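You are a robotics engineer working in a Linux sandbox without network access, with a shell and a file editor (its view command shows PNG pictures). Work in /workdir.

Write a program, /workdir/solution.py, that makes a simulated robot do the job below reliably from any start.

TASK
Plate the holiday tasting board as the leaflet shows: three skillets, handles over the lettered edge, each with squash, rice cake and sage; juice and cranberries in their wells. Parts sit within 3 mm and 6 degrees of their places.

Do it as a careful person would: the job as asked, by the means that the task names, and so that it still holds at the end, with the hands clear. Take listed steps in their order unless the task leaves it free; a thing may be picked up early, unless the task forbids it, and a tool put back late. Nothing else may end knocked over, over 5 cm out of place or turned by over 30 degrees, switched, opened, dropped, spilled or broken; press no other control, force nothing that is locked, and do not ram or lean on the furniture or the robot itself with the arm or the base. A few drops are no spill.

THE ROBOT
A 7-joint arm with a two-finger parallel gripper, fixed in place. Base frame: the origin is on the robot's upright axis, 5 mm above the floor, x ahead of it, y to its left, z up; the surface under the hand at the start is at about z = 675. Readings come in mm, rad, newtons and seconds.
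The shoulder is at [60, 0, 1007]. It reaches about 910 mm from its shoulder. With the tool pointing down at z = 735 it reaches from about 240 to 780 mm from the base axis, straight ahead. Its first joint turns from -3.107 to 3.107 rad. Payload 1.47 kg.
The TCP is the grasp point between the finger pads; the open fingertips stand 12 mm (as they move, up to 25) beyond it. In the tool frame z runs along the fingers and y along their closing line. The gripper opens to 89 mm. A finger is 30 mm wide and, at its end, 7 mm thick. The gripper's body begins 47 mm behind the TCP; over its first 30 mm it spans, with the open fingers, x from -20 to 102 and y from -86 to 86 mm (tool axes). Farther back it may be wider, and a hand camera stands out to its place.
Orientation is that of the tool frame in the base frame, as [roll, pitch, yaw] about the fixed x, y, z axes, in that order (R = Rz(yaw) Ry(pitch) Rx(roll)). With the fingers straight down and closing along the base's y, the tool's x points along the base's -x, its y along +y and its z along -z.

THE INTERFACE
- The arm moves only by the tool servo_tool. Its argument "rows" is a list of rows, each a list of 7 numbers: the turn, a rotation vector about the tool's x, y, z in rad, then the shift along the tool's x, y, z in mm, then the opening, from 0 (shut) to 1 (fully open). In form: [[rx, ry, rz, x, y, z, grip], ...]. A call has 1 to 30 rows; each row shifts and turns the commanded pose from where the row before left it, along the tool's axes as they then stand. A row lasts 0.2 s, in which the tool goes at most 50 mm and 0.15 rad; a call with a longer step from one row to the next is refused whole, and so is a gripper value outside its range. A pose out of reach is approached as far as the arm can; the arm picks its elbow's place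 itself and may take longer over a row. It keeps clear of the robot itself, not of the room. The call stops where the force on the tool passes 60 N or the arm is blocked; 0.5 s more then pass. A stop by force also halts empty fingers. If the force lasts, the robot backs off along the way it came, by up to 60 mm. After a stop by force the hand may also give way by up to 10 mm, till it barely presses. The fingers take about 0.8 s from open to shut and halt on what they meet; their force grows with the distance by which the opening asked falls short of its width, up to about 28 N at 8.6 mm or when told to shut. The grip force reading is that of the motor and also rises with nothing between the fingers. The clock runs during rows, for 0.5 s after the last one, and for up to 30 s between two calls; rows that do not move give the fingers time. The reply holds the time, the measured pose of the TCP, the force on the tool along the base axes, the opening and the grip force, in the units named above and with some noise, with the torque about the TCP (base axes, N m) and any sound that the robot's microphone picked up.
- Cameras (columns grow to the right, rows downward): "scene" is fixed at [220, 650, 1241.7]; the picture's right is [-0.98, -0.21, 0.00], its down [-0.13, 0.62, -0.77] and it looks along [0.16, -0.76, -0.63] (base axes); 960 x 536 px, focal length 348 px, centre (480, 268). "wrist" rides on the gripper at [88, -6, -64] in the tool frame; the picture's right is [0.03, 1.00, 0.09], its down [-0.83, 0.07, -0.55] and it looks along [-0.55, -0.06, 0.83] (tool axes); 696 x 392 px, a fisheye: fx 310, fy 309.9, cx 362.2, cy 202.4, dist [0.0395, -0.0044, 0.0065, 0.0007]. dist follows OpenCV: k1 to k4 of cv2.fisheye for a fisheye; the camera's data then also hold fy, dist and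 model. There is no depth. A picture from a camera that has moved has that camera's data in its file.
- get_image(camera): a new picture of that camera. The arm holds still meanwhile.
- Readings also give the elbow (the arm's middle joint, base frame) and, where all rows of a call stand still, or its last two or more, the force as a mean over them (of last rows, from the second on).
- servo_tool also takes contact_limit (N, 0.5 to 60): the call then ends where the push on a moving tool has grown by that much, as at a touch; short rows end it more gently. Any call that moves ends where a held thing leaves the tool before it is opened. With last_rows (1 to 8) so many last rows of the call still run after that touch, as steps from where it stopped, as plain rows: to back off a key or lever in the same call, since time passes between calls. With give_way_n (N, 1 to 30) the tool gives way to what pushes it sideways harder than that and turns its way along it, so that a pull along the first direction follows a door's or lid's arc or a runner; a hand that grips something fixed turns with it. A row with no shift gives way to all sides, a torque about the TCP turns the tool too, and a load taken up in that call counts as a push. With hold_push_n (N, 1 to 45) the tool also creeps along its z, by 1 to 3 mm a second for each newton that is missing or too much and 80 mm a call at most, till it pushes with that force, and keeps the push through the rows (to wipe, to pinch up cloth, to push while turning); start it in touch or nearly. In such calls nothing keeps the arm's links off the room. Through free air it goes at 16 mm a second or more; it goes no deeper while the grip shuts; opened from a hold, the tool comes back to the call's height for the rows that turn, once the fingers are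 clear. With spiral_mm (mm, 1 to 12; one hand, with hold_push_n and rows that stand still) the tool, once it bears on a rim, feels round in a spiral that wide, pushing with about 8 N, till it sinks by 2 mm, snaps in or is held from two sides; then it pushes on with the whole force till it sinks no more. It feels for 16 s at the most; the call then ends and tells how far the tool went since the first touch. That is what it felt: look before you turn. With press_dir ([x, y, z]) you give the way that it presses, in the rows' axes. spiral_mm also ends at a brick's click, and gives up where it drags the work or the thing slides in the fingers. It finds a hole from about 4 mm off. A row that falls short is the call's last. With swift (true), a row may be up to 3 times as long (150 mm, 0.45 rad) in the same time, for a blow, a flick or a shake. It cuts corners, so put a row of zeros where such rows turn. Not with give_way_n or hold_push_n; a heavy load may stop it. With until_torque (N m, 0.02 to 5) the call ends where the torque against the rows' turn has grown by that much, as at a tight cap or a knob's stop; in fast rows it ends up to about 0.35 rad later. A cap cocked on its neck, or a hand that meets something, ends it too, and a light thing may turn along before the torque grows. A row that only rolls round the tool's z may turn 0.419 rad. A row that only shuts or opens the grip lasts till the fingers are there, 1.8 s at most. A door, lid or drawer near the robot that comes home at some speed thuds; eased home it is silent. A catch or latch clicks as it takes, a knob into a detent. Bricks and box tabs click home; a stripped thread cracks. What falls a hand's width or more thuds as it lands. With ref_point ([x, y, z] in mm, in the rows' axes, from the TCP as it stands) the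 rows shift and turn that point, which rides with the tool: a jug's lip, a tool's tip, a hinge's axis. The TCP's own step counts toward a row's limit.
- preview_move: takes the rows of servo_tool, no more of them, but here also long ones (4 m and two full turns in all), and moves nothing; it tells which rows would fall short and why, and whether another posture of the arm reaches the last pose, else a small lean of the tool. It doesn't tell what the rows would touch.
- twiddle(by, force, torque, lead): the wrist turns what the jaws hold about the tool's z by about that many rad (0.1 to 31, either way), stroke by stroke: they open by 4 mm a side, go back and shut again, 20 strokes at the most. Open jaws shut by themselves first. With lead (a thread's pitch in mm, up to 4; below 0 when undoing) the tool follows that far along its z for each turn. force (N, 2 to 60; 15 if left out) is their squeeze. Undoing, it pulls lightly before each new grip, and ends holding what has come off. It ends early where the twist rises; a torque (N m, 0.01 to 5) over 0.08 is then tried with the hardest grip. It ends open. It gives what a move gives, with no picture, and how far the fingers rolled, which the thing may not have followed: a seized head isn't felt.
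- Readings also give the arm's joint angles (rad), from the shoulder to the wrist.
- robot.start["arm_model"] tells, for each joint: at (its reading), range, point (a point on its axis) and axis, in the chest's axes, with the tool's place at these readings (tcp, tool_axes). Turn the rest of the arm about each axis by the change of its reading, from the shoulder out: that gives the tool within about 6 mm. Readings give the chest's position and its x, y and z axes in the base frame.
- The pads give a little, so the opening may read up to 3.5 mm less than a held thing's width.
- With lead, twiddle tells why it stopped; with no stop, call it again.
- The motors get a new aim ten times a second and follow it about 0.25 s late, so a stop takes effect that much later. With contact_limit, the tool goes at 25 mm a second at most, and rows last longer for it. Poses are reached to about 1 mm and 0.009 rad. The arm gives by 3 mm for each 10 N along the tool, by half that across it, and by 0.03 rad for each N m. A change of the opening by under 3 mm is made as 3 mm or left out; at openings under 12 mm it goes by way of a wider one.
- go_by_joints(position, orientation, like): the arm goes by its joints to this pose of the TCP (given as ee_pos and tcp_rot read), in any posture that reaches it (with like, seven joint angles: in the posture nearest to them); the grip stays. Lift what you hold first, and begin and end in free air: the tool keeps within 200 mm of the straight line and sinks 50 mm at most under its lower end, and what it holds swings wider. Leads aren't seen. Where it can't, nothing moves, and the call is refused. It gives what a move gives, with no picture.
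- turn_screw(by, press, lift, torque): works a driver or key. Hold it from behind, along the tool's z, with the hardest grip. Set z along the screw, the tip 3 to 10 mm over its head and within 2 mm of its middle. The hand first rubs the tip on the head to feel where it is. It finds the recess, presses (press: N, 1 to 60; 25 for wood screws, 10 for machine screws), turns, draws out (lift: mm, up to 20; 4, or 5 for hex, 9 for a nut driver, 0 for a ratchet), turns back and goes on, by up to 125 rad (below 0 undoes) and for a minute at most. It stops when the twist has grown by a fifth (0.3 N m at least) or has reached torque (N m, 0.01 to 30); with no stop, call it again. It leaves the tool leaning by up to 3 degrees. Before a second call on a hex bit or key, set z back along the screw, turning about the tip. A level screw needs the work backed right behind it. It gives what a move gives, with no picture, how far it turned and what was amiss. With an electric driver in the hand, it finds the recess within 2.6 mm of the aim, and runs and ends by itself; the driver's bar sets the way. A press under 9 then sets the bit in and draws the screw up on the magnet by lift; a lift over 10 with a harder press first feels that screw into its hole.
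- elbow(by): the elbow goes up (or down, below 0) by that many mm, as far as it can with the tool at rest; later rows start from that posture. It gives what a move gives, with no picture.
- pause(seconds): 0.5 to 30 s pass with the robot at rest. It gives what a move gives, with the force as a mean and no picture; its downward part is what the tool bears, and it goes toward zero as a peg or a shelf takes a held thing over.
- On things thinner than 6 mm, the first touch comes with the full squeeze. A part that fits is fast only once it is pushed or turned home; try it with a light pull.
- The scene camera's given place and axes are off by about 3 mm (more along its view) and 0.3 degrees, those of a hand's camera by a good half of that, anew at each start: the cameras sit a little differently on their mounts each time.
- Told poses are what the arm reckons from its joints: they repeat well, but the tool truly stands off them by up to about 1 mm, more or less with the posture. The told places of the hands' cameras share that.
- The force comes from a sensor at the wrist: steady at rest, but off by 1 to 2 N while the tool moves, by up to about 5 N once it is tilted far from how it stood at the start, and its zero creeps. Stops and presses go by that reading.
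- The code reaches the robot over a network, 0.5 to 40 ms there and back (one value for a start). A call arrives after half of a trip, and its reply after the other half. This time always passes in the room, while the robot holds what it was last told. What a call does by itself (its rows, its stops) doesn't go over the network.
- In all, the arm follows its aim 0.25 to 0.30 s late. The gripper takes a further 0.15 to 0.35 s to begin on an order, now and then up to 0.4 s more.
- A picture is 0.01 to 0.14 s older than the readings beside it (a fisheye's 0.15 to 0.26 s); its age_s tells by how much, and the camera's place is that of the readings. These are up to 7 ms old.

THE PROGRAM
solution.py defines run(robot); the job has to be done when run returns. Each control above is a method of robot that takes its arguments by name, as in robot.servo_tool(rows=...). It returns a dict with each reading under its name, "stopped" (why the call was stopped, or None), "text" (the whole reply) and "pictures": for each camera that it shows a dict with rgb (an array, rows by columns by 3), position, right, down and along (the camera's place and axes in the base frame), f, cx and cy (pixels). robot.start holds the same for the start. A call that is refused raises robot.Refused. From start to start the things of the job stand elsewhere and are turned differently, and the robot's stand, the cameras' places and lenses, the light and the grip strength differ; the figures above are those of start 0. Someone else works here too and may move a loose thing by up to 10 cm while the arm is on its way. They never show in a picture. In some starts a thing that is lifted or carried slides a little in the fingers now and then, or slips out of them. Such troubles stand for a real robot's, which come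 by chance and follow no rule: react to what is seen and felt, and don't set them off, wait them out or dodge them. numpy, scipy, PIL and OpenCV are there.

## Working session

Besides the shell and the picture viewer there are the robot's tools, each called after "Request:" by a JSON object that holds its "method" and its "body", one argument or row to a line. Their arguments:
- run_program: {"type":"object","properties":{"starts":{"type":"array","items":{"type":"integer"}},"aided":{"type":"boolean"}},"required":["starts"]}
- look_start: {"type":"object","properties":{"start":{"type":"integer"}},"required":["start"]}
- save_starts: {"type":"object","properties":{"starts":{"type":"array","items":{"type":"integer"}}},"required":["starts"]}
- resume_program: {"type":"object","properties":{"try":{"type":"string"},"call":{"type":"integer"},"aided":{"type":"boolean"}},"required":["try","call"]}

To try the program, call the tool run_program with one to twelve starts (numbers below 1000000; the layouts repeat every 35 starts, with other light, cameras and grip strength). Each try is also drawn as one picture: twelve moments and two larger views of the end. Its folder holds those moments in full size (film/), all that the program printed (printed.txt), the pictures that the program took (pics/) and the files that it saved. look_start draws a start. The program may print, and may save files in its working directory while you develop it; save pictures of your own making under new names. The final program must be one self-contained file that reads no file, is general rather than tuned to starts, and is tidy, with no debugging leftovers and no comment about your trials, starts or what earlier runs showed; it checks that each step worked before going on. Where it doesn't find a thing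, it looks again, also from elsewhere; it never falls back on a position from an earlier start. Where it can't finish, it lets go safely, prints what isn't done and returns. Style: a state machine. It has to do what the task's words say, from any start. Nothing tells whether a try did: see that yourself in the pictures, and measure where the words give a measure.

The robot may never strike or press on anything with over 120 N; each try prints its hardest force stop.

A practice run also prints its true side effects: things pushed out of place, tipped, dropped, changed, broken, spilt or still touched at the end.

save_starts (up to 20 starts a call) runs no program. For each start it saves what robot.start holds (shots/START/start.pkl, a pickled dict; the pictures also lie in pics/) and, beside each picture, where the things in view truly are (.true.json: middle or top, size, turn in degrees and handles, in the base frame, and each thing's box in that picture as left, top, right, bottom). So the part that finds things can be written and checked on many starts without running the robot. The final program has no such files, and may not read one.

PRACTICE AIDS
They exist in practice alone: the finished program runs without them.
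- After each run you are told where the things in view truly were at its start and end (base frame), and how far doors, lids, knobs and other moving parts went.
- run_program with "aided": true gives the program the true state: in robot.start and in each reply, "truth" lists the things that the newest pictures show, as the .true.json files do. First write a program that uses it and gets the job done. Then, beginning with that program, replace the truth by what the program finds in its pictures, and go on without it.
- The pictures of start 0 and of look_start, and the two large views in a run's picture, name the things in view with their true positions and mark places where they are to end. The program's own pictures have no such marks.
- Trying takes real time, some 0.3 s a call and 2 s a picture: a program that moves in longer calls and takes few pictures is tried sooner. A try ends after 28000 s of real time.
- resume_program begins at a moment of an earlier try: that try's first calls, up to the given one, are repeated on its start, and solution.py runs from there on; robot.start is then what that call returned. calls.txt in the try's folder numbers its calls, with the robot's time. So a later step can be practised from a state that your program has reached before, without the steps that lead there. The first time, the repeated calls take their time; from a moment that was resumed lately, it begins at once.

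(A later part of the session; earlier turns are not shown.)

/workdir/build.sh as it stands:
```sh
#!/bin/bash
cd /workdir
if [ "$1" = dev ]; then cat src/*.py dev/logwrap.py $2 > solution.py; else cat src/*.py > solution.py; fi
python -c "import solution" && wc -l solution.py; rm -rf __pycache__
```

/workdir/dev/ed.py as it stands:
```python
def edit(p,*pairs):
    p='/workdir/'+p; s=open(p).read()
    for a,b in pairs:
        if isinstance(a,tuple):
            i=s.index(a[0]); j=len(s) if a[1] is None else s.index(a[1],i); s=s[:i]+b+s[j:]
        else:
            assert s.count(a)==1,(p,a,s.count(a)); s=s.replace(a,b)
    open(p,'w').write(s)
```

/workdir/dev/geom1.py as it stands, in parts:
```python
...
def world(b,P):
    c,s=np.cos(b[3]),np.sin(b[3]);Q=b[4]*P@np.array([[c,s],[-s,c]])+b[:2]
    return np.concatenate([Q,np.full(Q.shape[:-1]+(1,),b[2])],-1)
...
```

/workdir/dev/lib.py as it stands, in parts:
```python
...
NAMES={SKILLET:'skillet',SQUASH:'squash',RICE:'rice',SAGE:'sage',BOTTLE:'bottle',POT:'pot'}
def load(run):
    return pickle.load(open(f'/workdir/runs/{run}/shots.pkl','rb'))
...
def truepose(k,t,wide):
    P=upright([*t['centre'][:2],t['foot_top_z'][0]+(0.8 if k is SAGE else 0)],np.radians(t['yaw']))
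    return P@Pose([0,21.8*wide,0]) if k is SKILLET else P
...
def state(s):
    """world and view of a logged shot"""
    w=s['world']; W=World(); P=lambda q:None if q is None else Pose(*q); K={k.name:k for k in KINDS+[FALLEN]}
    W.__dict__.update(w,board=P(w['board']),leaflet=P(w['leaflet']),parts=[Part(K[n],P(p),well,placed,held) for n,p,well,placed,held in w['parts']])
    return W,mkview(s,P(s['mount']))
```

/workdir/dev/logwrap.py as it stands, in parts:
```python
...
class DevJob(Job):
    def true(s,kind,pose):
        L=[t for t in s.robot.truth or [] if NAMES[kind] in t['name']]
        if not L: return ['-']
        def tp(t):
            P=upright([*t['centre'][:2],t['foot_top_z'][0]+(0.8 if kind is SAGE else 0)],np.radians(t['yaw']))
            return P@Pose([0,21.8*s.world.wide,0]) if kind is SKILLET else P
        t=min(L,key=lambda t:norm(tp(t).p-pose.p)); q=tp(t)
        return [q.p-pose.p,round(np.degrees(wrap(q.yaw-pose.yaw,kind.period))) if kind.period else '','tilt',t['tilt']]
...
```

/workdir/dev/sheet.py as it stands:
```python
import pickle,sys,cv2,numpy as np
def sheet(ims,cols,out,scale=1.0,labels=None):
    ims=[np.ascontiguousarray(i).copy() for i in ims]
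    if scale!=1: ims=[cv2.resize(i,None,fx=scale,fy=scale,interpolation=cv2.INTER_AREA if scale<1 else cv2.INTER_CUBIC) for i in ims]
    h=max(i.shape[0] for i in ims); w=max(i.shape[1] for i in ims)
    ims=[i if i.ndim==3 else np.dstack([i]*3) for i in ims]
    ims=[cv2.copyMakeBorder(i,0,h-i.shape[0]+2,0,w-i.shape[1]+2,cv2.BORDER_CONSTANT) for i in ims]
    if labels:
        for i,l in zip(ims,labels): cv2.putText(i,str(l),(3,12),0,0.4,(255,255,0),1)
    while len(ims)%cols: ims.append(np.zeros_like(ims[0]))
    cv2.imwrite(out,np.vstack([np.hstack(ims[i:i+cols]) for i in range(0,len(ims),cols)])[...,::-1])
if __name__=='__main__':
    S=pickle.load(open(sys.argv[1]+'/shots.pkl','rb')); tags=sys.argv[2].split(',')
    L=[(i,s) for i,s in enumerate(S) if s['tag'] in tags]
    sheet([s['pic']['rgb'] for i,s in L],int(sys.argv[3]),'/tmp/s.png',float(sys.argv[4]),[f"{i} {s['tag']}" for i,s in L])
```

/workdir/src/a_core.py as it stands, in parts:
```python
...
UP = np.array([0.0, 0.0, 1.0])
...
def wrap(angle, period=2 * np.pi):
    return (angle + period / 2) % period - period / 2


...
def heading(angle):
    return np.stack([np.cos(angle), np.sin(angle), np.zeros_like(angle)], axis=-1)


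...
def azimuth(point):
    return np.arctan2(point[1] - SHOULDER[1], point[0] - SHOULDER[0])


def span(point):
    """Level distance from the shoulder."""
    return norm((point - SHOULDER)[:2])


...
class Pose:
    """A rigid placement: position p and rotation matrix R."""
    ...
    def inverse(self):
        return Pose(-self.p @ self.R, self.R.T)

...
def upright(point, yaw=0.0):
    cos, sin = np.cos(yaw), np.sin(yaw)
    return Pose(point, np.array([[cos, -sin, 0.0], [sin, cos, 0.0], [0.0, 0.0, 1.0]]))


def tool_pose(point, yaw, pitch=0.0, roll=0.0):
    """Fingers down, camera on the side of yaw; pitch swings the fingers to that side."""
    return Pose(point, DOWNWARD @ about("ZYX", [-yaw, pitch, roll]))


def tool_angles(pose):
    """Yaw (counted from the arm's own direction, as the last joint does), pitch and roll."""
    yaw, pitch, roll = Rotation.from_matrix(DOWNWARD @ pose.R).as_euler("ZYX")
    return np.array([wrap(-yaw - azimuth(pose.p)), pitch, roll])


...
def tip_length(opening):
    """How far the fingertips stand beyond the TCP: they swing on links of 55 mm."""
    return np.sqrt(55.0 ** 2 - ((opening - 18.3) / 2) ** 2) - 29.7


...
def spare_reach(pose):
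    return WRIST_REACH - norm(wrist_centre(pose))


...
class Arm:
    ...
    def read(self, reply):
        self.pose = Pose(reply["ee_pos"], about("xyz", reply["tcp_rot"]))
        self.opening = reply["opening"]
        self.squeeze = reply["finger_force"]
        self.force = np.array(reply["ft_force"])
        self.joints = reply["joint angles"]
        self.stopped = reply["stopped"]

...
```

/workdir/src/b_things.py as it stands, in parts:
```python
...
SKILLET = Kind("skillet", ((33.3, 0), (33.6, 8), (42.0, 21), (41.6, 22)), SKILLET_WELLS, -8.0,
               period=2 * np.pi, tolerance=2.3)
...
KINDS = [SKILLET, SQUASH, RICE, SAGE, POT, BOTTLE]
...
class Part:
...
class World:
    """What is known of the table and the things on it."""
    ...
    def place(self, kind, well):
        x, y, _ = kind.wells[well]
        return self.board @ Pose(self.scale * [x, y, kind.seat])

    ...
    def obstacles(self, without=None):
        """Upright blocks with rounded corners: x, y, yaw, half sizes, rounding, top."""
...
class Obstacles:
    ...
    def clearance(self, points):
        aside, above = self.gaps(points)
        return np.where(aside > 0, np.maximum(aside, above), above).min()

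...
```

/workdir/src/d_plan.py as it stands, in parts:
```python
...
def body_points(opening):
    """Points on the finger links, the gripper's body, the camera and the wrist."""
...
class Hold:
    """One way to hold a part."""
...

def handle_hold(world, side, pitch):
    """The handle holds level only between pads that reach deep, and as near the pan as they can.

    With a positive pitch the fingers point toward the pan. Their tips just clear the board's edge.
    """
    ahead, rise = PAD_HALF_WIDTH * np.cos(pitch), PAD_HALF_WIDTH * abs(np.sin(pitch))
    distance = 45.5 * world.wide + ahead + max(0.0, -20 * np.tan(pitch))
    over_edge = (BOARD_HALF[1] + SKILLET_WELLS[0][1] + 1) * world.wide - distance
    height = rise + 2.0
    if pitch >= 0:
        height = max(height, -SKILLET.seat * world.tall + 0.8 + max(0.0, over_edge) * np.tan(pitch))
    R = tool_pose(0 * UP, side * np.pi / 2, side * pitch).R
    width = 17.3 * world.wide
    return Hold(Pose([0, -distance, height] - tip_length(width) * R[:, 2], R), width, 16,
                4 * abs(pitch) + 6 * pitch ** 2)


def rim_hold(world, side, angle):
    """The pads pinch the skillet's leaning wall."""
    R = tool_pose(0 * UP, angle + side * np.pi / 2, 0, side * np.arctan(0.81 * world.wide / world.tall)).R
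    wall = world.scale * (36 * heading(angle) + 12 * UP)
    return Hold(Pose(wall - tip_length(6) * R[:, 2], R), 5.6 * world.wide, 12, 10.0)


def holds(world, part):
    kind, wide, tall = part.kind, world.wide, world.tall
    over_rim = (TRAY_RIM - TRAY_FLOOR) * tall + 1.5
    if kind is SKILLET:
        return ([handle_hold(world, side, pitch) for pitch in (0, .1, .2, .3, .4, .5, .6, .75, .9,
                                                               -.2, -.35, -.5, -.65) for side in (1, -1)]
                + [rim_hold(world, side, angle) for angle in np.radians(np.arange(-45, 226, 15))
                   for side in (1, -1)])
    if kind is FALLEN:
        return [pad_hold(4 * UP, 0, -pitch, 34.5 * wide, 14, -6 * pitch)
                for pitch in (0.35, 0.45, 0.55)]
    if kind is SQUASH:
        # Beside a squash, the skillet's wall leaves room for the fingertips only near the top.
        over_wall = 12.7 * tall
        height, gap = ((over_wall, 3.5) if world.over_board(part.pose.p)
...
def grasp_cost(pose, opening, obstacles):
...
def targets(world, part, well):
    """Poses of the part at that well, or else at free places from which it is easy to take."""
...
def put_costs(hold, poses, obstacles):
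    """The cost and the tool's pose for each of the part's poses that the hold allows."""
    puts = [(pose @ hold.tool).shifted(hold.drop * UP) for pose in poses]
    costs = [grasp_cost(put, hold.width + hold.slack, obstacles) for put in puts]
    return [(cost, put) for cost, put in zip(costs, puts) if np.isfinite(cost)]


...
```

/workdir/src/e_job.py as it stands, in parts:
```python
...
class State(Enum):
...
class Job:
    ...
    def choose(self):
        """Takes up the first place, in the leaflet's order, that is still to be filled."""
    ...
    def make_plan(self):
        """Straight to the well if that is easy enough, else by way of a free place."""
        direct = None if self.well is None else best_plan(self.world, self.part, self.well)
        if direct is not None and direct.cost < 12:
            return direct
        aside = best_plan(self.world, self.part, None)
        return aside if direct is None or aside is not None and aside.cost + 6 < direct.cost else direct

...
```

View /tmp/s.png

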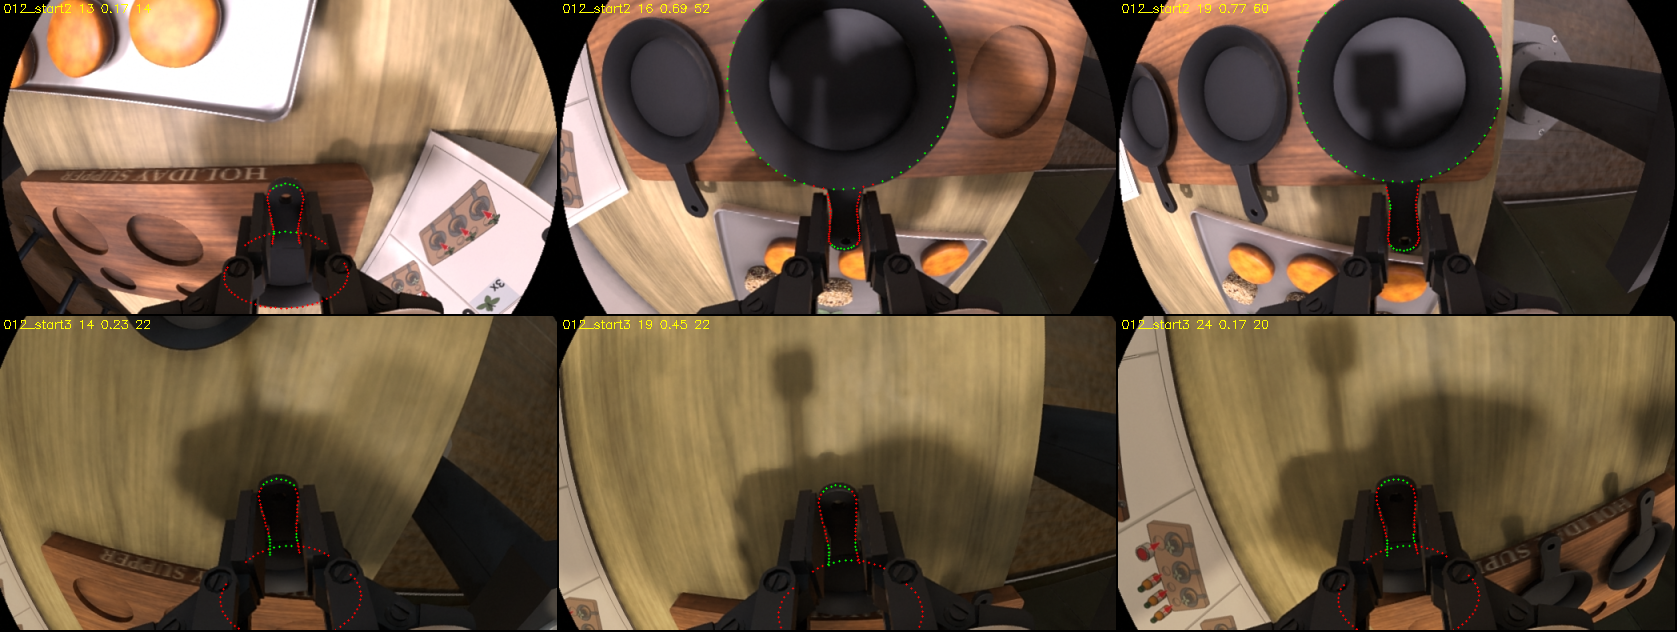

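```bash
cd /workdir/dev && python - <<'EOF'
from ed import edit
edit('src/d_plan.py',
('def handle_hold(world, side, pitch):','def handle_hold(world, pitch):'),
('''    With a positive pitch the fingers point toward the pan. Their tips just clear the board's edge.
''','''    The camera stands over the pan, toward which a positive pitch points the fingers. Their tips
    just clear the board's edge.
'''),
('R = tool_pose(0 * UP, side * np.pi / 2, side * pitch).R','R = tool_pose(0 * UP, np.pi / 2, pitch).R'),
(('        return ([handle_hold(world, side','                + [rim_hold'),'''        return ([handle_hold(world, pitch) for pitch in np.arange(-2, 10) / 10]
'''))
EOF
cat > plantest.py <<'EOF'
from lib import *
import json
for s in (map(int,sys.argv[1:]) if sys.argv[1:] else range(25)):
    T0=json.load(open(f'/workdir/shots/{s}/pics/000_scene.true.json'))['things']; W=World()
    b=T0[0]; W.wide=b['size'][0]/320; W.tall=T0[2]['size'][2]/86; W.table=b['foot_top_z'][0]
    W.board=upright([*b['centre'][:2],W.table+22*W.tall],np.radians(b['yaw']))
    for k in KINDS: W.parts+=[Part(k,truepose(k,t,W.wide)) for t in T0 if NAMES[k] in t['name']]
    W.tray_spots=[p.pose.p for p in W.parts if p.kind.food]; W.table_spots=[p.pose.p for p in W.parts if not p.kind.food]
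    J=Job.__new__(Job); J.world=W
    out=[];t0=time.time()
    while J.choose() is State.LOOK:
        part=J.part; k=part.kind; part.tries+=1; P=J.make_plan()
        if P is None: out.append(f'NONE {k.name} r{span(part.pose.p):.0f};'); part.tries=99; continue
        a=tool_angles(P.pick); c=tool_angles(P.put)
        if P.cost>7 or P.well is None or max(abs(a[0]),abs(c[0]))>2.95: out.append(f'{k.name[:4]}{"*" if P.well is None else ""} r{span(part.pose.p):.0f} c{P.cost:.0f} t{a[0]:.2f}/{c[0]:.2f} p{a[1]:.2f} ro{a[2]:.1f};')
        q=P.put@P.hold.tool.inverse()
        if P.well is None: part.pose=upright(q.p,q.yaw)
        else: part.pose=W.place(k,P.well); part.placed=True; part.well=P.well
    print(s,round(time.time()-t0),*out,flush=True)
EOF
(python plantest.py $(seq 0 12) > /tmp/p1.txt &  python plantest.py $(seq 13 24) > /tmp/p2.txt; wait); cat /tmp/p1.txt /tmp/p2.txt
```

```text
0 1
1 1
2 1
3 1 skil r443 c4 t3.04/1.99 p0.00 ro0.0;
4 1
5 1 skil r326 c4 t2.42/-3.02 p0.00 ro0.0; skil r437 c5 t1.99/3.07 p0.00 ro0.0;
6 1
7 1 NONE skillet r725;
8 1
9 1
10 1 skil* r762 c10 t0.59/0.17 p0.00 ro-0.7; skil r539 c8 t-3.14/-0.12 p0.00 ro0.0;
11 1 skil* r669 c8 t3.09/-2.50 p-0.10 ro0.0;
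12 1
13 1
14 1 skil r840 c10 t0.79/0.47 p0.70 ro0.0;
15 1 skil r439 c5 t1.51/-3.08 p0.00 ro0.0; skil r636 c4 t2.19/3.00 p0.00 ro0.0;
16 1 NONE skillet r802;
17 1
18 1
19 1 skil* r749 c10 t-0.43/0.06 p-0.00 ro0.7;
20 1
21 1 skil r644 c7 t-3.12/0.08 p0.00 ro0.0;
22 1 skil r391 c6 t-2.44/-3.12 p0.00 ro0.0; skil r545 c12 t3.03/2.93 p0.00 ro0.0; NONE skillet r717;
23 1
24 1 skil* r808 c10 t0.87/1.22 p0.00 ro-0.7;
```

```bash
cd /workdir/dev && cat > /tmp/dbg.py <<'EOF'
import sys; sys.path.insert(0,'/workdir/dev')
src=open('/workdir/dev/plantest.py').read()
src=src.replace("if P is None: out","""if P is None:
            ob=W.obstacles(without=part); print('targets',len(targets(W,part,None)),'spots',[round(span(p)) for p in W.table_spots],'handle dir',round(np.degrees(wrap(part.pose.yaw-np.pi/2-azimuth(part.pose.p)))),'well',round(span(W.place(k,J.well).p)),round(np.degrees(wrap(W.board.yaw-np.pi/2-azimuth(W.place(k,J.well).p)))))
            for h in holds(W,part):
                pk=part.pose@h.tool; print(tool_angles(pk),round(spare_reach(pk)),'%.1f'%grasp_cost(pk,h.width+h.gap,ob),len(put_costs(h,targets(W,part,None),ob)),len(put_costs(h,targets(W,part,J.well),ob)),end=' | ') if spare_reach(pk)>0 else 0
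        if P is None: out""")
exec(src)
EOF
python /tmp/dbg.py 7 16 22
```

```text
targets 49 spots [725, 386, 629, 656, 778, 611] handle dir -41 well 545 -153
[-2.88  0.    0.78] 29 inf 0 0 | [ 0.26  0.   -0.78] 29 inf 0 0 | [-2.61  0.    0.78] 86 inf 0 0 | [ 0.53  0.   -0.78] 86 inf 0 0 | [-2.34  0.    0.78] 134 inf 0 0 | [ 0.8   0.   -0.78] 134 inf 0 0 | [-2.06  0.    0.78] 167 inf 0 0 | [ 1.08  0.   -0.78] 167 inf 0 0 | [-1.77  0.    0.78] 184 inf 0 0 | [ 1.37  0.   -0.78] 184 inf 0 0 | [-1.49  0.    0.78] 187 inf 0 0 | [ 1.65  0.   -0.78] 187 inf 0 0 | [-1.21  0.    0.78] 177 inf 0 0 | [ 1.93  0.   -0.78] 177 inf 0 0 | [-0.93  0.    0.78] 150 inf 0 0 | [ 2.22  0.   -0.78] 150 inf 0 0 | [-0.65  0.    0.78] 108 inf 0 0 | [ 2.49  0.   -0.78] 108 inf 0 0 | [-0.38  0.    0.78] 55 inf 0 0 | [ 2.77  0.   -0.78] 55 inf 0 0 | 7 1 NONE skillet r725;
targets 82 spots [332, 552, 802, 646, 619, 395] handle dir 9 well 480 -171
[-2.52  0.    0.75] 27 inf 36 0 | [ 0.62  0.   -0.75] 27 inf 38 0 | [-2.25  0.    0.75] 70 inf 37 0 | [ 0.89  0.   -0.75] 70 inf 37 0 | [-1.97  0.    0.75] 99 inf 38 0 | [ 1.17  0.   -0.75] 99 inf 40 0 | [-1.69  0.    0.75] 112 inf 34 0 | [ 1.45  0.   -0.75] 112 inf 36 0 | [-1.41  0.    0.75] 110 inf 37 0 | [ 1.73  0.   -0.75] 110 inf 39 0 | [-1.13  0.    0.75] 95 inf 35 0 | [ 2.02  0.   -0.75] 95 inf 37 0 | [-0.85  0.    0.75] 64 inf 35 0 | [ 2.29  0.   -0.75] 64 inf 35 0 | [-0.57 -0.    0.75] 19 inf 32 0 | [ 2.57  0.   -0.75] 19 inf 33 0 | 16 1 NONE skillet r802;
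targets 82 spots [391, 545, 717, 571, 482, 634] handle dir 10 well 453 -27
[-3.04  0.    0.77] 2 inf 0 0 | [ 0.1   0.   -0.77] 2 inf 0 0 | [-2.77  0.    0.77] 60 inf 0 0 | [ 0.37  0.   -0.77] 60 inf 0 0 | [-2.5   0.    0.77] 113 inf 0 0 | [ 0.64  0.   -0.77] 113 inf 0 0 | [-2.22  0.    0.77] 154 inf 0 0 | [ 0.92  0.   -0.77] 154 inf 0 0 | [-1.94  0.    0.77] 181 inf 0 0 | [ 1.2   0.   -0.77] 181 inf 0 0 | [-1.66  0.    0.77] 191 inf 0 0 | [ 1.48  0.   -0.77] 191 inf 0 0 | [-1.37  0.    0.77] 189 inf 0 0 | [ 1.77  0.   -0.77] 189 inf 0 0 | [-1.09  0.    0.77] 173 inf 0 0 | [ 2.05  0.   -0.77] 173 inf 0 0 | [-0.81  0.    0.77] 140 inf 0 0 | [ 2.33  0.   -0.77] 140 inf 0 0 | [-0.54  0.    0.77] 93 inf 0 0 | [ 2.6   0.   -0.77] 93 inf 0 0 | [-0.27  0.    0.77] 38 inf 0 0 | [ 2.87  0.   -0.77] 38 inf 0 0 | 22 1 skil r391 c6 t-2.44/-3.12 p0.00 ro0.0; skil r545 c12 t3.03/2.93 p0.00 ro0.0; NONE skillet r717;
```

```bash
cd /workdir/dev && python - <<'EOF'
from ed import edit
edit('src/d_plan.py',
('''    wall = world.scale * (36 * heading(angle) + 12 * UP)
    return Hold(Pose(wall - tip_length(6) * R[:, 2], R), 5.6 * world.wide, 12, 10.0)''',
'''    wall = world.scale * (36.4 * heading(angle) + 12.5 * UP)
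    return Hold(Pose(wall - tip_length(6) * R[:, 2], R), 5.6 * world.wide, 8, 10.0, slack=7)'''))
EOF
python /tmp/dbg.py 7 16 22; cat /workdir/runs/016_start3/printed.txt | head -40; cat exp_skillet.py
```

```text
7 1 skil* r725 c13 t-0.38/-0.28 p0.00 ro0.8;
16 1 skil* r802 c11 t-0.85/-0.64 p0.00 ro0.7;
22 1 skil r391 c6 t-2.44/-3.12 p0.00 ro0.0; skil r545 c12 t3.03/2.93 p0.00 ro0.0; skil* r717 c13 t-0.27/0.21 p0.00 ro0.8;
66 (2.8, 17.9, 4.8, 0.5, '') (5.6, 17.9, 4.5, 0.8, '') (8.8, 17.9, 4.3, 0.6, '') (10.1, 17.9, 4.5, 0.2, 0) (12.2, 17.9, 4.3, 0.3, 0) (13.1, 17.9, 5.6, 0.2, 0) (14.2, 17.9, 6.2, 0.3, 0) (15.1, 17.9, 6.6, 0.2, 0) (17.0, 15.2, 0.3, 2.5, 2) (17.4, 15.2, 0.6, 2.0, 2) (17.9, 15.2, 0.8, 0.6, 0)
92 (4.8, 17.9, 5.0, 0.6, '') (9.5, 17.9, 4.7, 0.3, 0) (12.0, 17.9, 4.3, 0.4, 0) (14.1, 17.9, 4.0, 0.2, 0) (16.0, 17.9, 4.4, 0.4, 0) (17.9, 16.0, 0.1, 0.3, 0)
97 (4.5, 16.0, 0.0, 0.4, '')
100 (17.4, 16.0, 0.1, 0.3, '')
63 7.5 0 0.0 w 17.9 tilt [1, 1]
63 7.5 0.15 0.7 w 17.9 tilt [0, 0]
63 5 0.15 -0.8 w 17.9 tilt [0, 0]
66 3 0.3 -0.2 w 17.9 tilt [0, 0]
66 5 0.3 -0.4 w 17.9 tilt [0, 0]
68 2 0.5 0.2 w 17.6 tilt [0, 0]
68 5 0.5 0.3 w 17.9 tilt [0, 0]
72 2 0.75 24.5 w 0.0 tilt [0]
74 2 0.9 18.8 w 0.0 tilt [0]
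78 3 0 0.0 w 17.9 tilt [0, 1]
82 3 0 -0.4 w 17.9 tilt [6, 22]
86 3 0 -0.2 w 17.9 tilt [22]
66 7.5 -0.3 -0.0 w 17.9 tilt [21]

np.set_printoptions(precision=2,suppress=True,linewidth=200)
def run(robot):
    arm=Arm(robot); W=World(); T0=robot.start['truth']; b=T0[0]
    W.wide=b['size'][0]/320; W.tall=T0[2]['size'][2]/86; W.table=b['foot_top_z'][0]
    def truth():
        t=[t for t in robot.get_image(camera='wrist')['truth'] if 'skillet' in t['name']]; t=min(t,key=lambda t:norm(np.array(t['centre'])-C))
        return upright([*t['centre'][:2],W.table],np.radians(t['yaw']))@Pose([0,21.8*W.wide,0]),t
    C=np.array([t for t in T0 if 'skillet' in t['name']][1]['centre']); az=azimuth(C)
    arm.raise_elbow(tool_pose(polar(480,az,W.table+250),az))
    for y,zs in ((66,(2,5,8,10,12,13,14,15,16,17,18)),(92,(5,10,12,14,16,18)),(97,(5,)),(100,(5,))):
        out=[]; P,t=truth()
        for i,z in enumerate(zs):
            h=pad_hold(np.array([0,-y*W.wide,z]),np.pi/2,0,17.3*W.wide,10); pick=P@h.tool; arm.set_opening(h.width+h.gap)
            if not i: arm.move(route(arm.aim,approach(pick,35),hand_points(40),W.obstacles()))
            arm.move([pick],step=5,touch=4,settle=1); arm.set_opening(15.5); out.append((round(float(z+arm.pose.p[2]-pick.p[2]),1),arm.opening,arm.squeeze,float(arm.force[2]),truth()[1]['tilt'] if z>9 else ''))
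        print(y,*out); arm.set_opening(30); arm.move([approach(arm.aim,30)],step=15)
    for a1,a2,a3 in [(63,7.5,0),(63,7.5,0.15),(63,5,0.15),(66,3,0.3),(66,5,0.3),(68,2,0.5),(68,5,0.5),(72,2,0.75),(74,2,0.9),(78,3,0),(82,3,0),(86,3,0),(66,7.5,-0.3)]:
        P,t=truth()
        h=pad_hold(np.array([0,-a1*W.wide,a2]),np.pi/2,a3,17.3*W.wide,14)
        pick=P@h.tool; arm.set_opening(h.width+h.gap)
        arm.move(route(arm.aim,approach(pick,35),hand_points(40),W.obstacles()))
        ok=arm.move([pick],step=5,touch=4,settle=1); e=arm.pose.p-pick.p
        arm.set_opening(0); w,sq=arm.opening,arm.squeeze; at=arm.aim
        arm.move([at.shifted(40*UP)],step=10,settle=3); tl=[truth()[1]['tilt']]
        if w>15 and tl[0]<10: arm.move([at.shifted(z*UP) for z in (85,40,85,40)],settle=2); tl.append(truth()[1]['tilt'])
        print(a1,a2,a3,e[2].round(1),'w',w,'tilt',tl)
        arm.move([at.shifted(8*UP)],step=8,settle=2); arm.aim=arm.pose; arm.move([at],step=3,touch=6); arm.set_opening(arm.opening+14); arm.move([approach(arm.aim,40)],step=15,settle=2); arm.aim=arm.pose
```

View /workdir/shots/16/pics/000_scene.png

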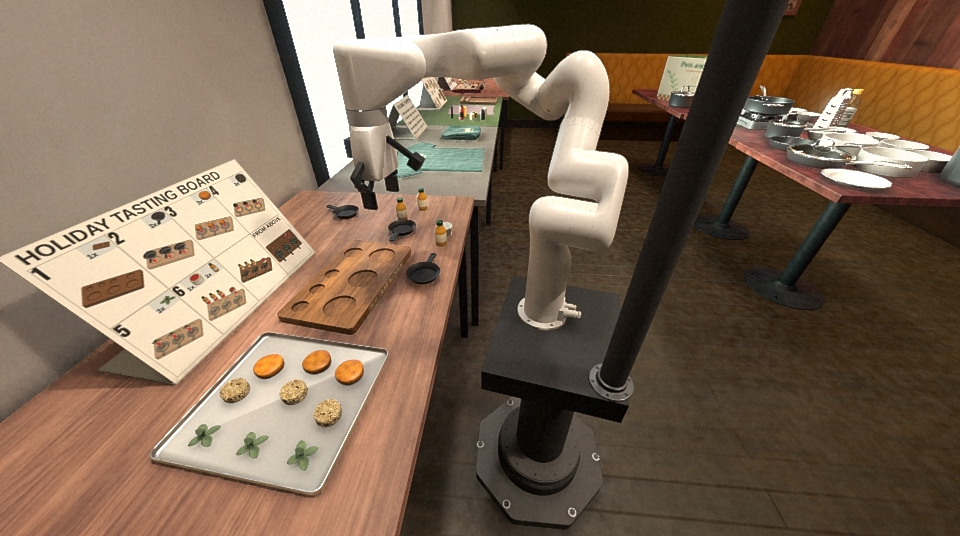

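```bash
cd /workdir && ./build.sh dev
```

```text
1766 solution.py
```

Request:
{"method": "run_program", "body": {
  "starts": [3,16],
  "aided": true
}}

```text
start 3: the program ran to its end; ended at 1025 s after 685 calls; force stops 0; side effects: none; picture: runs/017_start3/film.png
truly, at the start (base frame, mm): tasting board middle [487.0, -75.0, 676.0], turned 9.0 degrees; mini skillet middle [330.0, -379.0, 676.0], turned 29.0 degrees; small juice bottle middle [415.0, -481.0, 705.0], turned 105.0 degrees; squash slice middle [500.0, 205.0, 677.0], turned -180.0 degrees; rice cake middle [515.0, 276.0, 679.0], turned -117.0 degrees; sage tip middle [539.0, 365.0, 678.0], turned -67.0 degrees; mini skillet middle [452.0, -328.0, 676.0], turned -1.0 degrees; small juice bottle middle [727.0, -447.0, 705.0], turned -40.0 degrees; squash slice middle [574.0, 192.0, 677.0], turned 166.0 degrees; rice cake middle [598.0, 248.0, 679.0], turned -69.0 degrees; sage tip middle [612.0, 342.0, 678.0], turned -59.0 degrees; mini skillet middle [581.0, -335.0, 676.0], turned 1.0 degrees; small juice bottle middle [507.0, -420.0, 705.0], turned 5.0 degrees; squash slice middle [634.0, 180.0, 677.0], turned 141.0 degrees; rice cake middle [652.0, 255.0, 679.0], turned -74.0 degrees; sage tip middle [685.0, 320.0, 678.0], turned -51.0 degrees
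truly, at the end (base frame, mm): tasting board middle [487.0, -75.0, 676.0], turned 9.0 degrees; mini skillet middle [560.0, -296.0, 676.0], turned -121.0 degrees; small juice bottle middle [478.0, -18.0, 718.0], turned 114.0 degrees; squash slice middle [389.0, -121.0, 690.0], turned -171.0 degrees; rice cake middle [492.0, -104.0, 706.0], turned -120.0 degrees; sage tip middle [388.0, -121.0, 724.0], turned 10.0 degrees; mini skillet middle [496.0, -125.0, 689.0], turned 9.0 degrees; small juice bottle middle [353.0, -40.0, 718.0], turned -90.0 degrees; squash slice middle [574.0, 192.0, 677.0], turned 166.0 degrees; rice cake middle [598.0, 247.0, 679.0], turned -69.0 degrees; sage tip middle [494.0, -104.0, 724.0], turned 9.0 degrees; mini skillet middle [392.0, -144.0, 689.0], turned 10.0 degrees; small juice bottle middle [415.0, -29.0, 718.0], turned 14.0 degrees; squash slice middle [494.0, -104.0, 690.0], turned 136.0 degrees; rice cake middle [389.0, -121.0, 706.0], turned -79.0 degrees; sage tip middle [685.0, 320.0, 678.0], turned -51.0 degrees
FIND_BOARD: the board is not to be found
SET_DOWN: something is in the way of the skillet
FIND_BOARD: the board is not to be found
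FIND_BOARD: the board is not to be found
FIND_BOARD: the board is not to be found
FIND_BOARD: the board is not to be found
SET_DOWN: something is in the way of the skillet
FIND_BOARD: the board is not to be found
FIND_BOARD: the board is not to be found
GRASP: the skillet was not lifted: stopped in row 5: the held thing left the tool; the commanded pose is now the measured one
SEARCH: the skillet is not where it was
GRASP: the rice cake was not lifted: stopped in row 2: the held thing left the tool; the commanded pose is now the measured one
SEARCH: the rice cake is not where it was
GRASP: the rice cake was not lifted: stopped in row 3: the held thing left the tool; the commanded pose is now the measured one
SEARCH: the rice cake is not where it was
Not done: skillet 3, squash 3, rice cake 3, sage 3

start 16: the program ran to its end; ended at 685 s after 507 calls; force stops 0; side effects: none; picture: runs/017_start16/film.png
truly, at the start (base frame, mm): tasting board middle [562.0, 58.0, 787.0], turned -87.0 degrees; mini skillet middle [393.0, -41.0, 787.0], turned 3.0 degrees; small juice bottle middle [562.0, -406.0, 817.0], turned 110.0 degrees; squash slice middle [402.0, 321.0, 788.0], turned -27.0 degrees; rice cake middle [389.0, 406.0, 790.0], turned 17.0 degrees; sage tip middle [388.0, 476.0, 790.0], turned -45.0 degrees; mini skillet middle [559.0, -210.0, 787.0], turned -176.0 degrees; small juice bottle middle [597.0, -307.0, 817.0], turned -5.0 degrees; squash slice middle [478.0, 317.0, 788.0], turned 117.0 degrees; rice cake middle [475.0, 388.0, 790.0], turned 160.0 degrees; sage tip middle [477.0, 484.0, 790.0], turned -37.0 degrees; mini skillet middle [833.0, -289.0, 787.0], turned 78.0 degrees; small juice bottle middle [406.0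, -190.0, 817.0], turned 39.0 degrees; squash slice middle [564.0, 351.0, 788.0], turned -162.0 degrees; rice cake middle [582.0, 414.0, 790.0], turned -175.0 degrees; sage tip middle [567.0, 493.0, 790.0], turned -29.0 degrees
truly, at the end (base frame, mm): tasting board middle [562.0, 58.0, 787.0], turned -87.0 degrees; mini skillet middle [502.0, 167.0, 800.0], turned -87.0 degrees; small juice bottle middle [618.0, 194.0, 830.0], turned 114.0 degrees; squash slice middle [526.0, 167.0, 801.0], turned -39.0 degrees; rice cake middle [389.0, 407.0, 790.0], turned 17.0 degrees; sage tip middle [526.0, 167.0, 837.0], turned -88.0 degrees; mini skillet middle [509.0, 55.0, 800.0], turned -87.0 degrees; small juice bottle middle [621.0, 127.0, 830.0], turned -2.0 degrees; squash slice middle [532.0, 56.0, 801.0], turned 120.0 degrees; rice cake middle [526.0, 168.0, 818.0], turned 163.0 degrees; sage tip middle [532.0, 56.0, 837.0], turned -87.0 degrees; mini skillet middle [511.0, -333.0, 787.0], turned 84.0 degrees; small juice bottle middle [623.0, 60.0, 830.0], turned 42.0 degrees; squash slice middle [564.0, 351.0, 788.0], turned -162.0 degrees; rice cake middle [531.0, 56.0, 818.0], turned 172.0 degrees; sage tip middle [567.0, 493.0, 790.0], turned -29.0 degrees
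GRASP: the fingers did not get hold of the rice cake
Not done: skillet 3, squash 3, rice cake 3, sage 3
```

```bash
cd /workdir; sed -n '1,200p' runs/017_start3/log.txt | cut -c1-170 | grep -v '^CHOOSE' | grep -v 'grip ' | sed -n '28,125p'
```

```text
LOOK call 46 shot 13 skillet
    go_by_joints [-0.6 -0.1 -0.   2.4 -0.   0.7 -0. ]
    seen [ 581.4 -311.8  665.5] true [-0.8 -0.7  0.5] 0 tilt 0 r 642 cost 1.51 [2.2 0.  0. ] [2.2 0.  0. ] 0
GRASP call 51 shot 14 skillet
    level_share 0.83
    width 17.89 17.90 ask 8.89 N 16.90
CARRY call 58 shot 15 skillet
    level_share 0.85
    level_share 0.85
    level_share 0.85
    level_share 0.83
    board_stayed True 109 0.74 [1.2 0.5 0. ] -0.01
    inhand [-0.1 -0.1 -7.8] 0 tilt 4 17.90 16.80
SET_DOWN call 67 shot 20 skillet
    stop 69 stopped in row 10: the force on the tool changed by as much as was ask [ 398.8 -182.2  713.4] [-0.1 -0.1 -0.2]
    lower [-0.1 -0.1  0.8] 16.80
CHECK call 71 shot 20 skillet
    RESULT skillet True 0.61 0.21 [-0.1 -0.6  0. ] true [-0.6 -0.9  0.1] 0 tilt 0
LOOK call 75 shot 21 skillet
    seen [ 453.6 -305.1  665.5] true [-1.2 -0.4  0.5] 0 tilt 0 r 538 cost 1.84 [2.3 0.  0. ] [2.1 0.  0. ] 1
GRASP call 78 shot 22 skillet
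    level_share 0.87
    width 17.89 17.90 ask 8.89 N 18.10
CARRY call 85 shot 23 skillet
    level_share 0.89
    level_share 0.80
    level_share 0.78
    board_stayed True 90 0.88 [0.9 0.2 0. ] 0.00
    inhand [ -0.1  -2.  -12. ] 0 tilt 6 17.90 18.40
SET_DOWN call 92 shot 27 skillet
    stop 94 stopped in row 5: the force on the tool changed by as much as was aske [ 502.8 -165.2  721.9] [-0.1  0.1 -1.3]
    lower [-0.1 -0.5  9.3] 18.30
    stop 97 stopped in row 3: the force on the tool changed by as much as was aske [ 503.  -166.9  723.8] [ 0.  -0.1 -1.4]
    lower [-0.3  0.3 11.2] 18.20
    stop 100 stopped in row 9: the force on the tool changed by as much as was aske [ 502.5 -163.1  714.8] [ 0.4 -0.7 -0.6]
    lower [ 0.  -0.9  2.2] 18.10
CHECK call 102 shot 27 skillet
    RESULT skillet True 0.70 0.50 [-0.2  0.7  0. ] true [-0.2  0.8  0.1] -1 tilt 0
LOOK call 106 shot 28 skillet
    seen [ 319.7 -359.3  665.5] true [-0.7  0.   0.5] 0 tilt 0 r 505 cost 4.49 [3. 0. 0.] [2. 0. 0.] 2
GRASP call 109 shot 29 skillet
    level_share 0.84
    width 17.89 17.90 ask 8.89 N 19.70
CARRY call 116 shot 30 skillet
    level_share 0.85
    level_share 0.84
    level_share 0.85
    level_share 0.81
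    level_share 0.85
    board_stayed False 14 0.35 [ 0.1 -0.4  0. ] -0.06
    inhand [ -0.5  -0.2 -10.7] 0 tilt 5 17.90 19.90
FIND_BOARD call 127 shot 36 skillet
    board_stayed False 13 0.30 [0.2 0.8 0. ] 0.13
    find_moved_board 0.14 [623.9  60.1 686.5] 58.01
    board_stayed False 12 0.28 [ 1.1 -0.4  0. ] -0.38
    find_moved_board 0.12 [508.9  58.1 686.5] -15.49
    board_stayed False 12 0.28 [0.3 0.9 0. ] 0.21
    find_moved_board 0.12 [508.9  58.1 686.5] -15.49
  !! Setback('the board is not to be found')
SET_ASIDE call 134 shot 39 skillet
SET_DOWN call 135 shot 39 skillet
    stop 136 stopped in row 5: the force on the tool changed by as much as was aske [ 529.8 -278.8  712.8] [-0.2  0.3 -1.2]
    lower [ 1.4  0.6 13.6] 19.60
  !! Setback('something is in the way of the skillet')
SET_ASIDE call 137 shot 39 skillet
SET_DOWN call 138 shot 39 skillet
    stop 140 stopped in row 11: the force on the tool changed by as much as was ask [ 529.1 -279.3  698.6] [-0.1 -0.1  0.3]
    lower [ 0.7  0.1 -0.6] 19.40
LOOK call 142 shot 39 skillet
    seen [ 583.6 -310.9  665.5] true [-1.1 -1.4  0.5] 0 tilt 0 r 547 cost 0.54 [0. 0. 0.] [2. 0. 0.] 2
GRASP call 146 shot 40 skillet
    level_share 0.85
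    width 17.89 17.90 ask 8.89 N 19.90
CARRY call 153 shot 41 skillet
    level_share 0.91
    level_share 0.91
    level_share 0.89
    level_share 0.87
    level_share 0.91
    level_share 0.87
    level_share 0.80
    board_stayed False 14 0.35 [ 0.1 -0.7  0. ] 0.07
    inhand [-0.3 -1.9 -9.8] 0 tilt 4 17.90 19.00
FIND_BOARD call 168 shot 49 skillet
    board_stayed False 13 0.30 [ 0.9 -0.2  0. ] -0.35
    find_moved_board 0.14 [621.9  59.1 686.5] 56.51
    board_stayed False 12 0.30 [ 1.1 -0.5  0. ] -0.48
    find_moved_board 0.13 [508.9  58.1 686.5] -15.49
    board_stayed False 12 0.30 [0.5 0.4 0. ] -0.08
    find_moved_board 0.13 [508.9  58.1 686.5] -15.49
  !! Setback('the board is not to be found')
SET_ASIDE call 175 shot 52 skillet
SET_DOWN call 176 shot 52 skillet
    stop 178 stopped in row 11: the force on the tool changed by as much as was ask [ 528.9 -279.7  699.4] [-0.3  0.   1.2]
    lower [0.7 0.  0.2] 19.30
LOOK call 180 shot 52 skillet
    seen [ 581.6 -310.1  665.5] true [-0.3 -1.5  0.5] -1 tilt 0 r 545 cost 0.54 [0. 0. 0.] [2. 0. 0.] 2
GRASP call 184 shot 53 skillet
```

```bash
cd /workdir && cut -c1-170 runs/017_start16/log.txt | grep -v '^CHOOSE' | grep -v 'grip ' | awk '/level_share/{printf "%s ",$2; next}{print}' | sed -n '28,85p'
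```

```text
LOOK call 41 shot 11 skillet
    seen [391.3 -16.7 774.8] true [ 0.4 -0.6  1.2] 0 tilt 0 r 345 cost 0.46 [1.9 0.  0. ] [-0.3  0.   0. ] 0
GRASP call 45 shot 12 skillet
0.92     width 18.86 18.80 ask 9.86 N 23.90
CARRY call 52 shot 13 skillet
0.91 0.92 0.87 0.91 0.89     board_stayed True 148 0.83 [-0.5 -1.   0. ] 0.07
    inhand [ -1.6   0.1 -15. ] 0 tilt 8 18.80 24.50
SET_DOWN call 63 shot 19 skillet
    stop 65 stopped in row 2: the force on the tool changed by as much as was aske [462.1 164.3 834.9] [-0.3  0.4 -3. ]
    lower [ 0.5 -0.3 12.2] 24.70
    stop 68 stopped in row 3: the force on the tool changed by as much as was aske [459.2 164.7 835.5] [-0.5 -0.2 -1.5]
    lower [ 0.1  0.2 12.8] 24.10
    stop 70 stopped in row 4: the force on the tool changed by as much as was aske [464.3 165.3 835.4] [ 0.2  0.1 -1.8]
    lower [ 0.2  0.6 12.7] 24.70
    stop 72 stopped in row 4: the force on the tool changed by as much as was aske [457.  164.6 837.1] [ 0.1 -0.1 -2.4]
    lower [ 0.4  0.2 14.4] 24.40
    stop 74 stopped in row 3: the force on the tool changed by as much as was aske [467.2 165.  841.5] [-0.3  0.1 -2.3]
    lower [ 0.6  0.2 18.8] 24.50
    stop 77 stopped in row 4: the force on the tool changed by as much as was aske [462.6 165.3 834.3] [ 0.   0.2 -2.2]
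    lower [ 1.   0.7 11.6] 24.80
CHECK call 79 shot 19 skillet
    RESULT skillet True 1.22 0.02 [-0.9  0.8  0. ] true [-1.4  0.6  1.3] 0 tilt 0
LOOK call 83 shot 20 skillet
    seen [ 560.8 -233.4  774.8] true [-0.1 -0.3  1.2] 0 tilt 0 r 523 cost 0.82 [-1.2  0.1  0. ] [-0.1  0.1  0. ] 1
GRASP call 86 shot 21 skillet
0.85     width 18.86 18.80 ask 9.86 N 23.50
CARRY call 93 shot 22 skillet
0.87 0.87 0.89 0.85 0.83     board_stayed True 119 0.92 [-0.4 -0.5  0. ] 0.01
    inhand [ 0.5  0.3 -0.3] 0 tilt 1 18.80 23.30
SET_DOWN call 104 shot 28 skillet
    stop 106 stopped in row 10: the force on the tool changed by as much as was ask [464.6  53.3 824.2] [-0.1  0.  -1.8]
    lower [ 0.2 -0.1  1.2] 23.40
CHECK call 108 shot 28 skillet
    RESULT skillet True 1.14 0.04 [ 1.1 -0.3  0. ] true [ 1.4 -0.3  1.3] 0 tilt 0
LOOK call 112 shot 29 skillet
    seen [ 808.9 -283.3  774.8] true [ 0.8 -0.8  1.2] 0 tilt 0 r 757 cost 10.56 [-0.9  0.   0.7] [-0.5  0.   0.7] None
GRASP call 115 shot 30 skillet
0.52     width 6.10 5.60 ask -2.90 N 27.50
CARRY call 122 shot 31 skillet
0.40 0.44 0.47 0.38     inhand [-2.6 -1.5 -5.2] 1 tilt 2 5.60 27.00
SET_DOWN call 130 shot 35 skillet
    stop 132 stopped in row 9: the force on the tool changed by as much as was aske [ 435.4 -344.4  807.6] [ 0.1 -0.1 -0.5]
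    lower [ 0.2 -0.4  1.8] 27.40
LOOK call 134 shot 35 skillet
    seen [ 485.7 -327.6  774.8] true [ 0.  -0.8  1.2] 0 tilt 0 r 537 cost 10.43 [0.  0.  0.7] [0.  0.  0.7] None
GRASP call 138 shot 36 skillet
0.54     width 6.10 5.20 ask -2.90 N 27.10
CARRY call 145 shot 37 skillet
0.49 0.49     inhand [-1.7 -3.  -2.4] 1 tilt 2 5.20 26.90
SET_DOWN call 149 shot 39 skillet
    stop 151 stopped in row 11: the force on the tool changed by as much as was ask [ 451.6 -369.3  806.6] [-0.2  0.5  0.2]
    lower [-0.2  0.1  0.8] 26.70
LOOK call 153 shot 39 skillet
    seen [ 486.4 -329.4  774.8] true [ 0.2 -0.4  1.2] 0 tilt 0 r 539 cost 10.43 [0.1 0.  0.7] [0.1 0.  0.7] None
GRASP call 157 shot 40 skillet
0.56     width 6.10 5.60 ask -2.90 N 27.00
CARRY call 164 shot 41 skillet
0.53 0.47     inhand [-2.7 -2.8 -3.1] 0 tilt 2 5.20 26.90
```

```bash
cd /workdir/dev && cat > /tmp/d2.py <<'EOF'
import sys; sys.path.insert(0,'/workdir/dev')
from lib import *
S=load('017_start16'); W,v=state(S[36]); part=W.parts[S[36]['part']]; part.held=False
ob=W.obstacles(without=part)
for p in W.parts: print(p.kind.name,p.pose.p,end='; ')
print()
for h in holds(W,part)[:12]:
    pk=part.pose@h.tool; put=W.place(SKILLET,2)@h.tool
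    print(tool_angles(pk),round(spare_reach(pk)),'%.1f'%grasp_cost(pk,h.width+h.gap,ob),ob.clearance(pk@body_points(h.width+h.gap)),'%.1f'%grasp_cost(put,h.width+h.slack,ob))
EOF
python /tmp/d2.py; cd ..; grep -n -B14 -A6 'did not get hold' runs/017_start16/log.txt | cut -c1-150; grep -n -B6 -A8 'was not lifted' runs/017_start3/log.txt | cut -c1-150
```

```text
juice bottle [ 595.83 -306.01  774.77]; juice bottle [ 559.83 -404.01  774.77]; juice bottle [ 407.83 -190.01  774.77]; skillet [525.25 168.44 788.66]; skillet [532.44  56.25 788.66]; skillet [ 485.67 -327.64  774.77]; cranberry pot [ 417.83 -250.01  774.77]; squash [477.83 317.99 778.05]; squash [563.83 351.99 778.05]; squash [401.83 319.99 778.05]; sage [387.83 475.99 778.05]; sage [477.83 485.99 778.05]; sage [565.83 493.99 778.05]; rice cake [473.83 387.99 778.05]; rice cake [387.83 407.99 778.05]; rice cake [581.83 413.99 778.05]; 
[-2.73 -0.2   0.  ] 164 inf 0.8756178788447251 inf
[-2.73 -0.1   0.  ] 142 inf -7.900657146339086 inf
[-2.73  0.    0.  ] 118 inf -4.295684686258596 0.0
[-2.73  0.1   0.  ] 92 inf -6.237200163768307 0.0
[-2.73  0.2   0.  ] 66 inf -8.82365928661352 2.8
[-2.73  0.3   0.  ] 41 inf -29.8069528990261 3.3
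[-2.73  0.4   0.  ] 15 inf -32.76728819932316 4.1
[-2.73  0.5   0.  ] -10 inf -35.89321192977309 0.2
[-2.74  0.6   0.  ] -34 inf -39.048450397607894 0.8
[-2.74  0.7   0.  ] -57 inf -42.0609087045691 2.4
[-2.74  0.8   0.  ] -79 inf -44.70093690466524 4.7
[-2.74  0.9   0.  ] -100 inf -30.973422152502962 1.2
211-    width 52.43 52.40 ask 51.52 N 2.90
212-CARRY call 300 shot 67 squash
213-    board_stayed True 275 0.85 [-0.2 -0.1  0. ] -0.05
214-    inhand [ 0.8 -0.1  2.5]  tilt 1 52.40 2.90
215-SET_DOWN call 302 shot 68 squash
216-    lower [ 0.3 -0.4  0.6] 2.40
217-CHECK call 306 shot 68 squash
218-    RESULT squash True 0.50 0.00 [-0.1 -0.5  0. ] true [ 0.7 -0.6  0.4]  tilt 0
219-CHOOSE call 310 shot 69 
220-LOOK call 310 shot 69 rice cake
221-    seen [388.2 405.9 778. ] true [0.8 0.1 2. ]  tilt 0 r 522 cost 0.07 [-0.1  0.   0. ] [0.2 0.  0. ] 0
222-GRASP call 313 shot 70 rice cake
223-    stop 318 stopped in row 1: the held thing left the tool; the commanded pose is  [387.4 405.6 811.7] [-0.1 -0.2 -0.2]
224-    grip 40.87 42.00 3.50
225:  !! Setback('the fingers did not get hold of the rice cake')
226-CHOOSE call 320 shot 70 
227-LOOK call 320 shot 70 rice cake
228-    seen [474.2 387.7 778. ] true [0.8 0.3 2. ]  tilt 0 r 567 cost 0.05 [-0.2  0.   0. ] [0.2 0.  0. ] 0
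229-GRASP call 324 shot 71 rice cake
230-    grip 40.87 41.20 1.70
231-    width 41.42 41.20 ask 40.87 N 1.70
281-CHOOSE call 373 shot 117 
282-LOOK call 373 shot 117 skillet
283-    seen [ 582.4 -310.5  665.5] true [-0.6 -1.4  0.5] 0 tilt 0 r 546 cost 0.54 [0. 0. 0.] [2. 0. 0.] 2
284-GRASP call 377 shot 118 skillet
285-    grip 8.89 17.90 15.60
286-    stop 383 stopped in row 5: the held thing left the tool; the commanded pose is  [ 527.9 -280.3  724. ] [-0.6 -0.5  0.7]
287:  !! Setback('the skillet was not lifted: stopped in row 5: the held thing left the tool; the commanded pose is now the measured one')
288-SEARCH call 385 shot 118 skillet
289-    find_stray ('skillet', array([ 580.2, -306.5,  665.5]), -120)
290-CHOOSE call 392 shot 120 
291-LOOK call 392 shot 120 squash
292-    go_by_joints [ 0.4 -0.1  0.   2.4  0.   0.7 -0. ]
293-    seen [499.9 204.5 668.6] true [0.1 0.5 1.4]  tilt 0 r 485 cost 3.76 [0.6 0.  0. ] [1.6 0.  0. ] 0
294-GRASP call 396 shot 121 squash
295-    grip 49.19 49.70 1.10
--
319-CHOOSE call 435 shot 126 
320-LOOK call 435 shot 126 rice cake
321-    seen [513.5 275.9 668.6] true [1.5 0.1 1.4]  tilt 0 r 531 cost 0.09 [-0.3  0.   0. ] [0.5 0.  0. ] 0
322-GRASP call 438 shot 127 rice cake
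323-    grip 38.74 38.70 5.60
324-    stop 444 stopped in row 2: the held thing left the tool; the commanded pose is  [514.2 275.2 717. ] [-0.1 -0.6  0.7]
325:  !! Setback('the rice cake was not lifted: stopped in row 2: the held thing left the tool; the commanded pose is now the measured one')
326-SEARCH call 446 shot 127 rice cake
327-    find_stray ('rice cake', array([514.2, 277.1, 668.6]), 0)
328-CHOOSE call 453 shot 129 
329-LOOK call 453 shot 129 rice cake
330-    seen [596.9 248.2 668.6] true [ 1.1 -0.2  1.4]  tilt 0 r 591 cost 0.45 [0.4 0.  0. ] [1. 0. 0.] 0
331-GRASP call 456 shot 130 rice cake
332-    grip 38.74 38.40 5.80
333-    stop 462 stopped in row 3: the held thing left the tool; the commanded pose is  [597.3 247.6 723.4] [-0.5 -0.4  0.8]
334:  !! Setback('the rice cake was not lifted: stopped in row 3: the held thing left the tool; the commanded pose is now the measured one')
335-SEARCH call 464 shot 130 rice cake
336-    find_stray ('rice cake', array([597.5, 247.5, 668.6]), 0)
337-CHOOSE call 471 shot 132 
338-LOOK call 471 shot 132 rice cake
339-    seen [650.2 256.  668.6] true [ 1.8 -1.   1.4]  tilt 0 r 643 cost 0.08 [-0.1  0.   0. ] [0.5 0.  0. ] 0
340-GRASP call 474 shot 133 rice cake
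341-    stop 479 stopped in row 1: the held thing left the tool; the commanded pose is  [650.2 255.7 702.3] [-0.5 -0.5  0.8]
342-    grip 38.74 40.80 0.70
```

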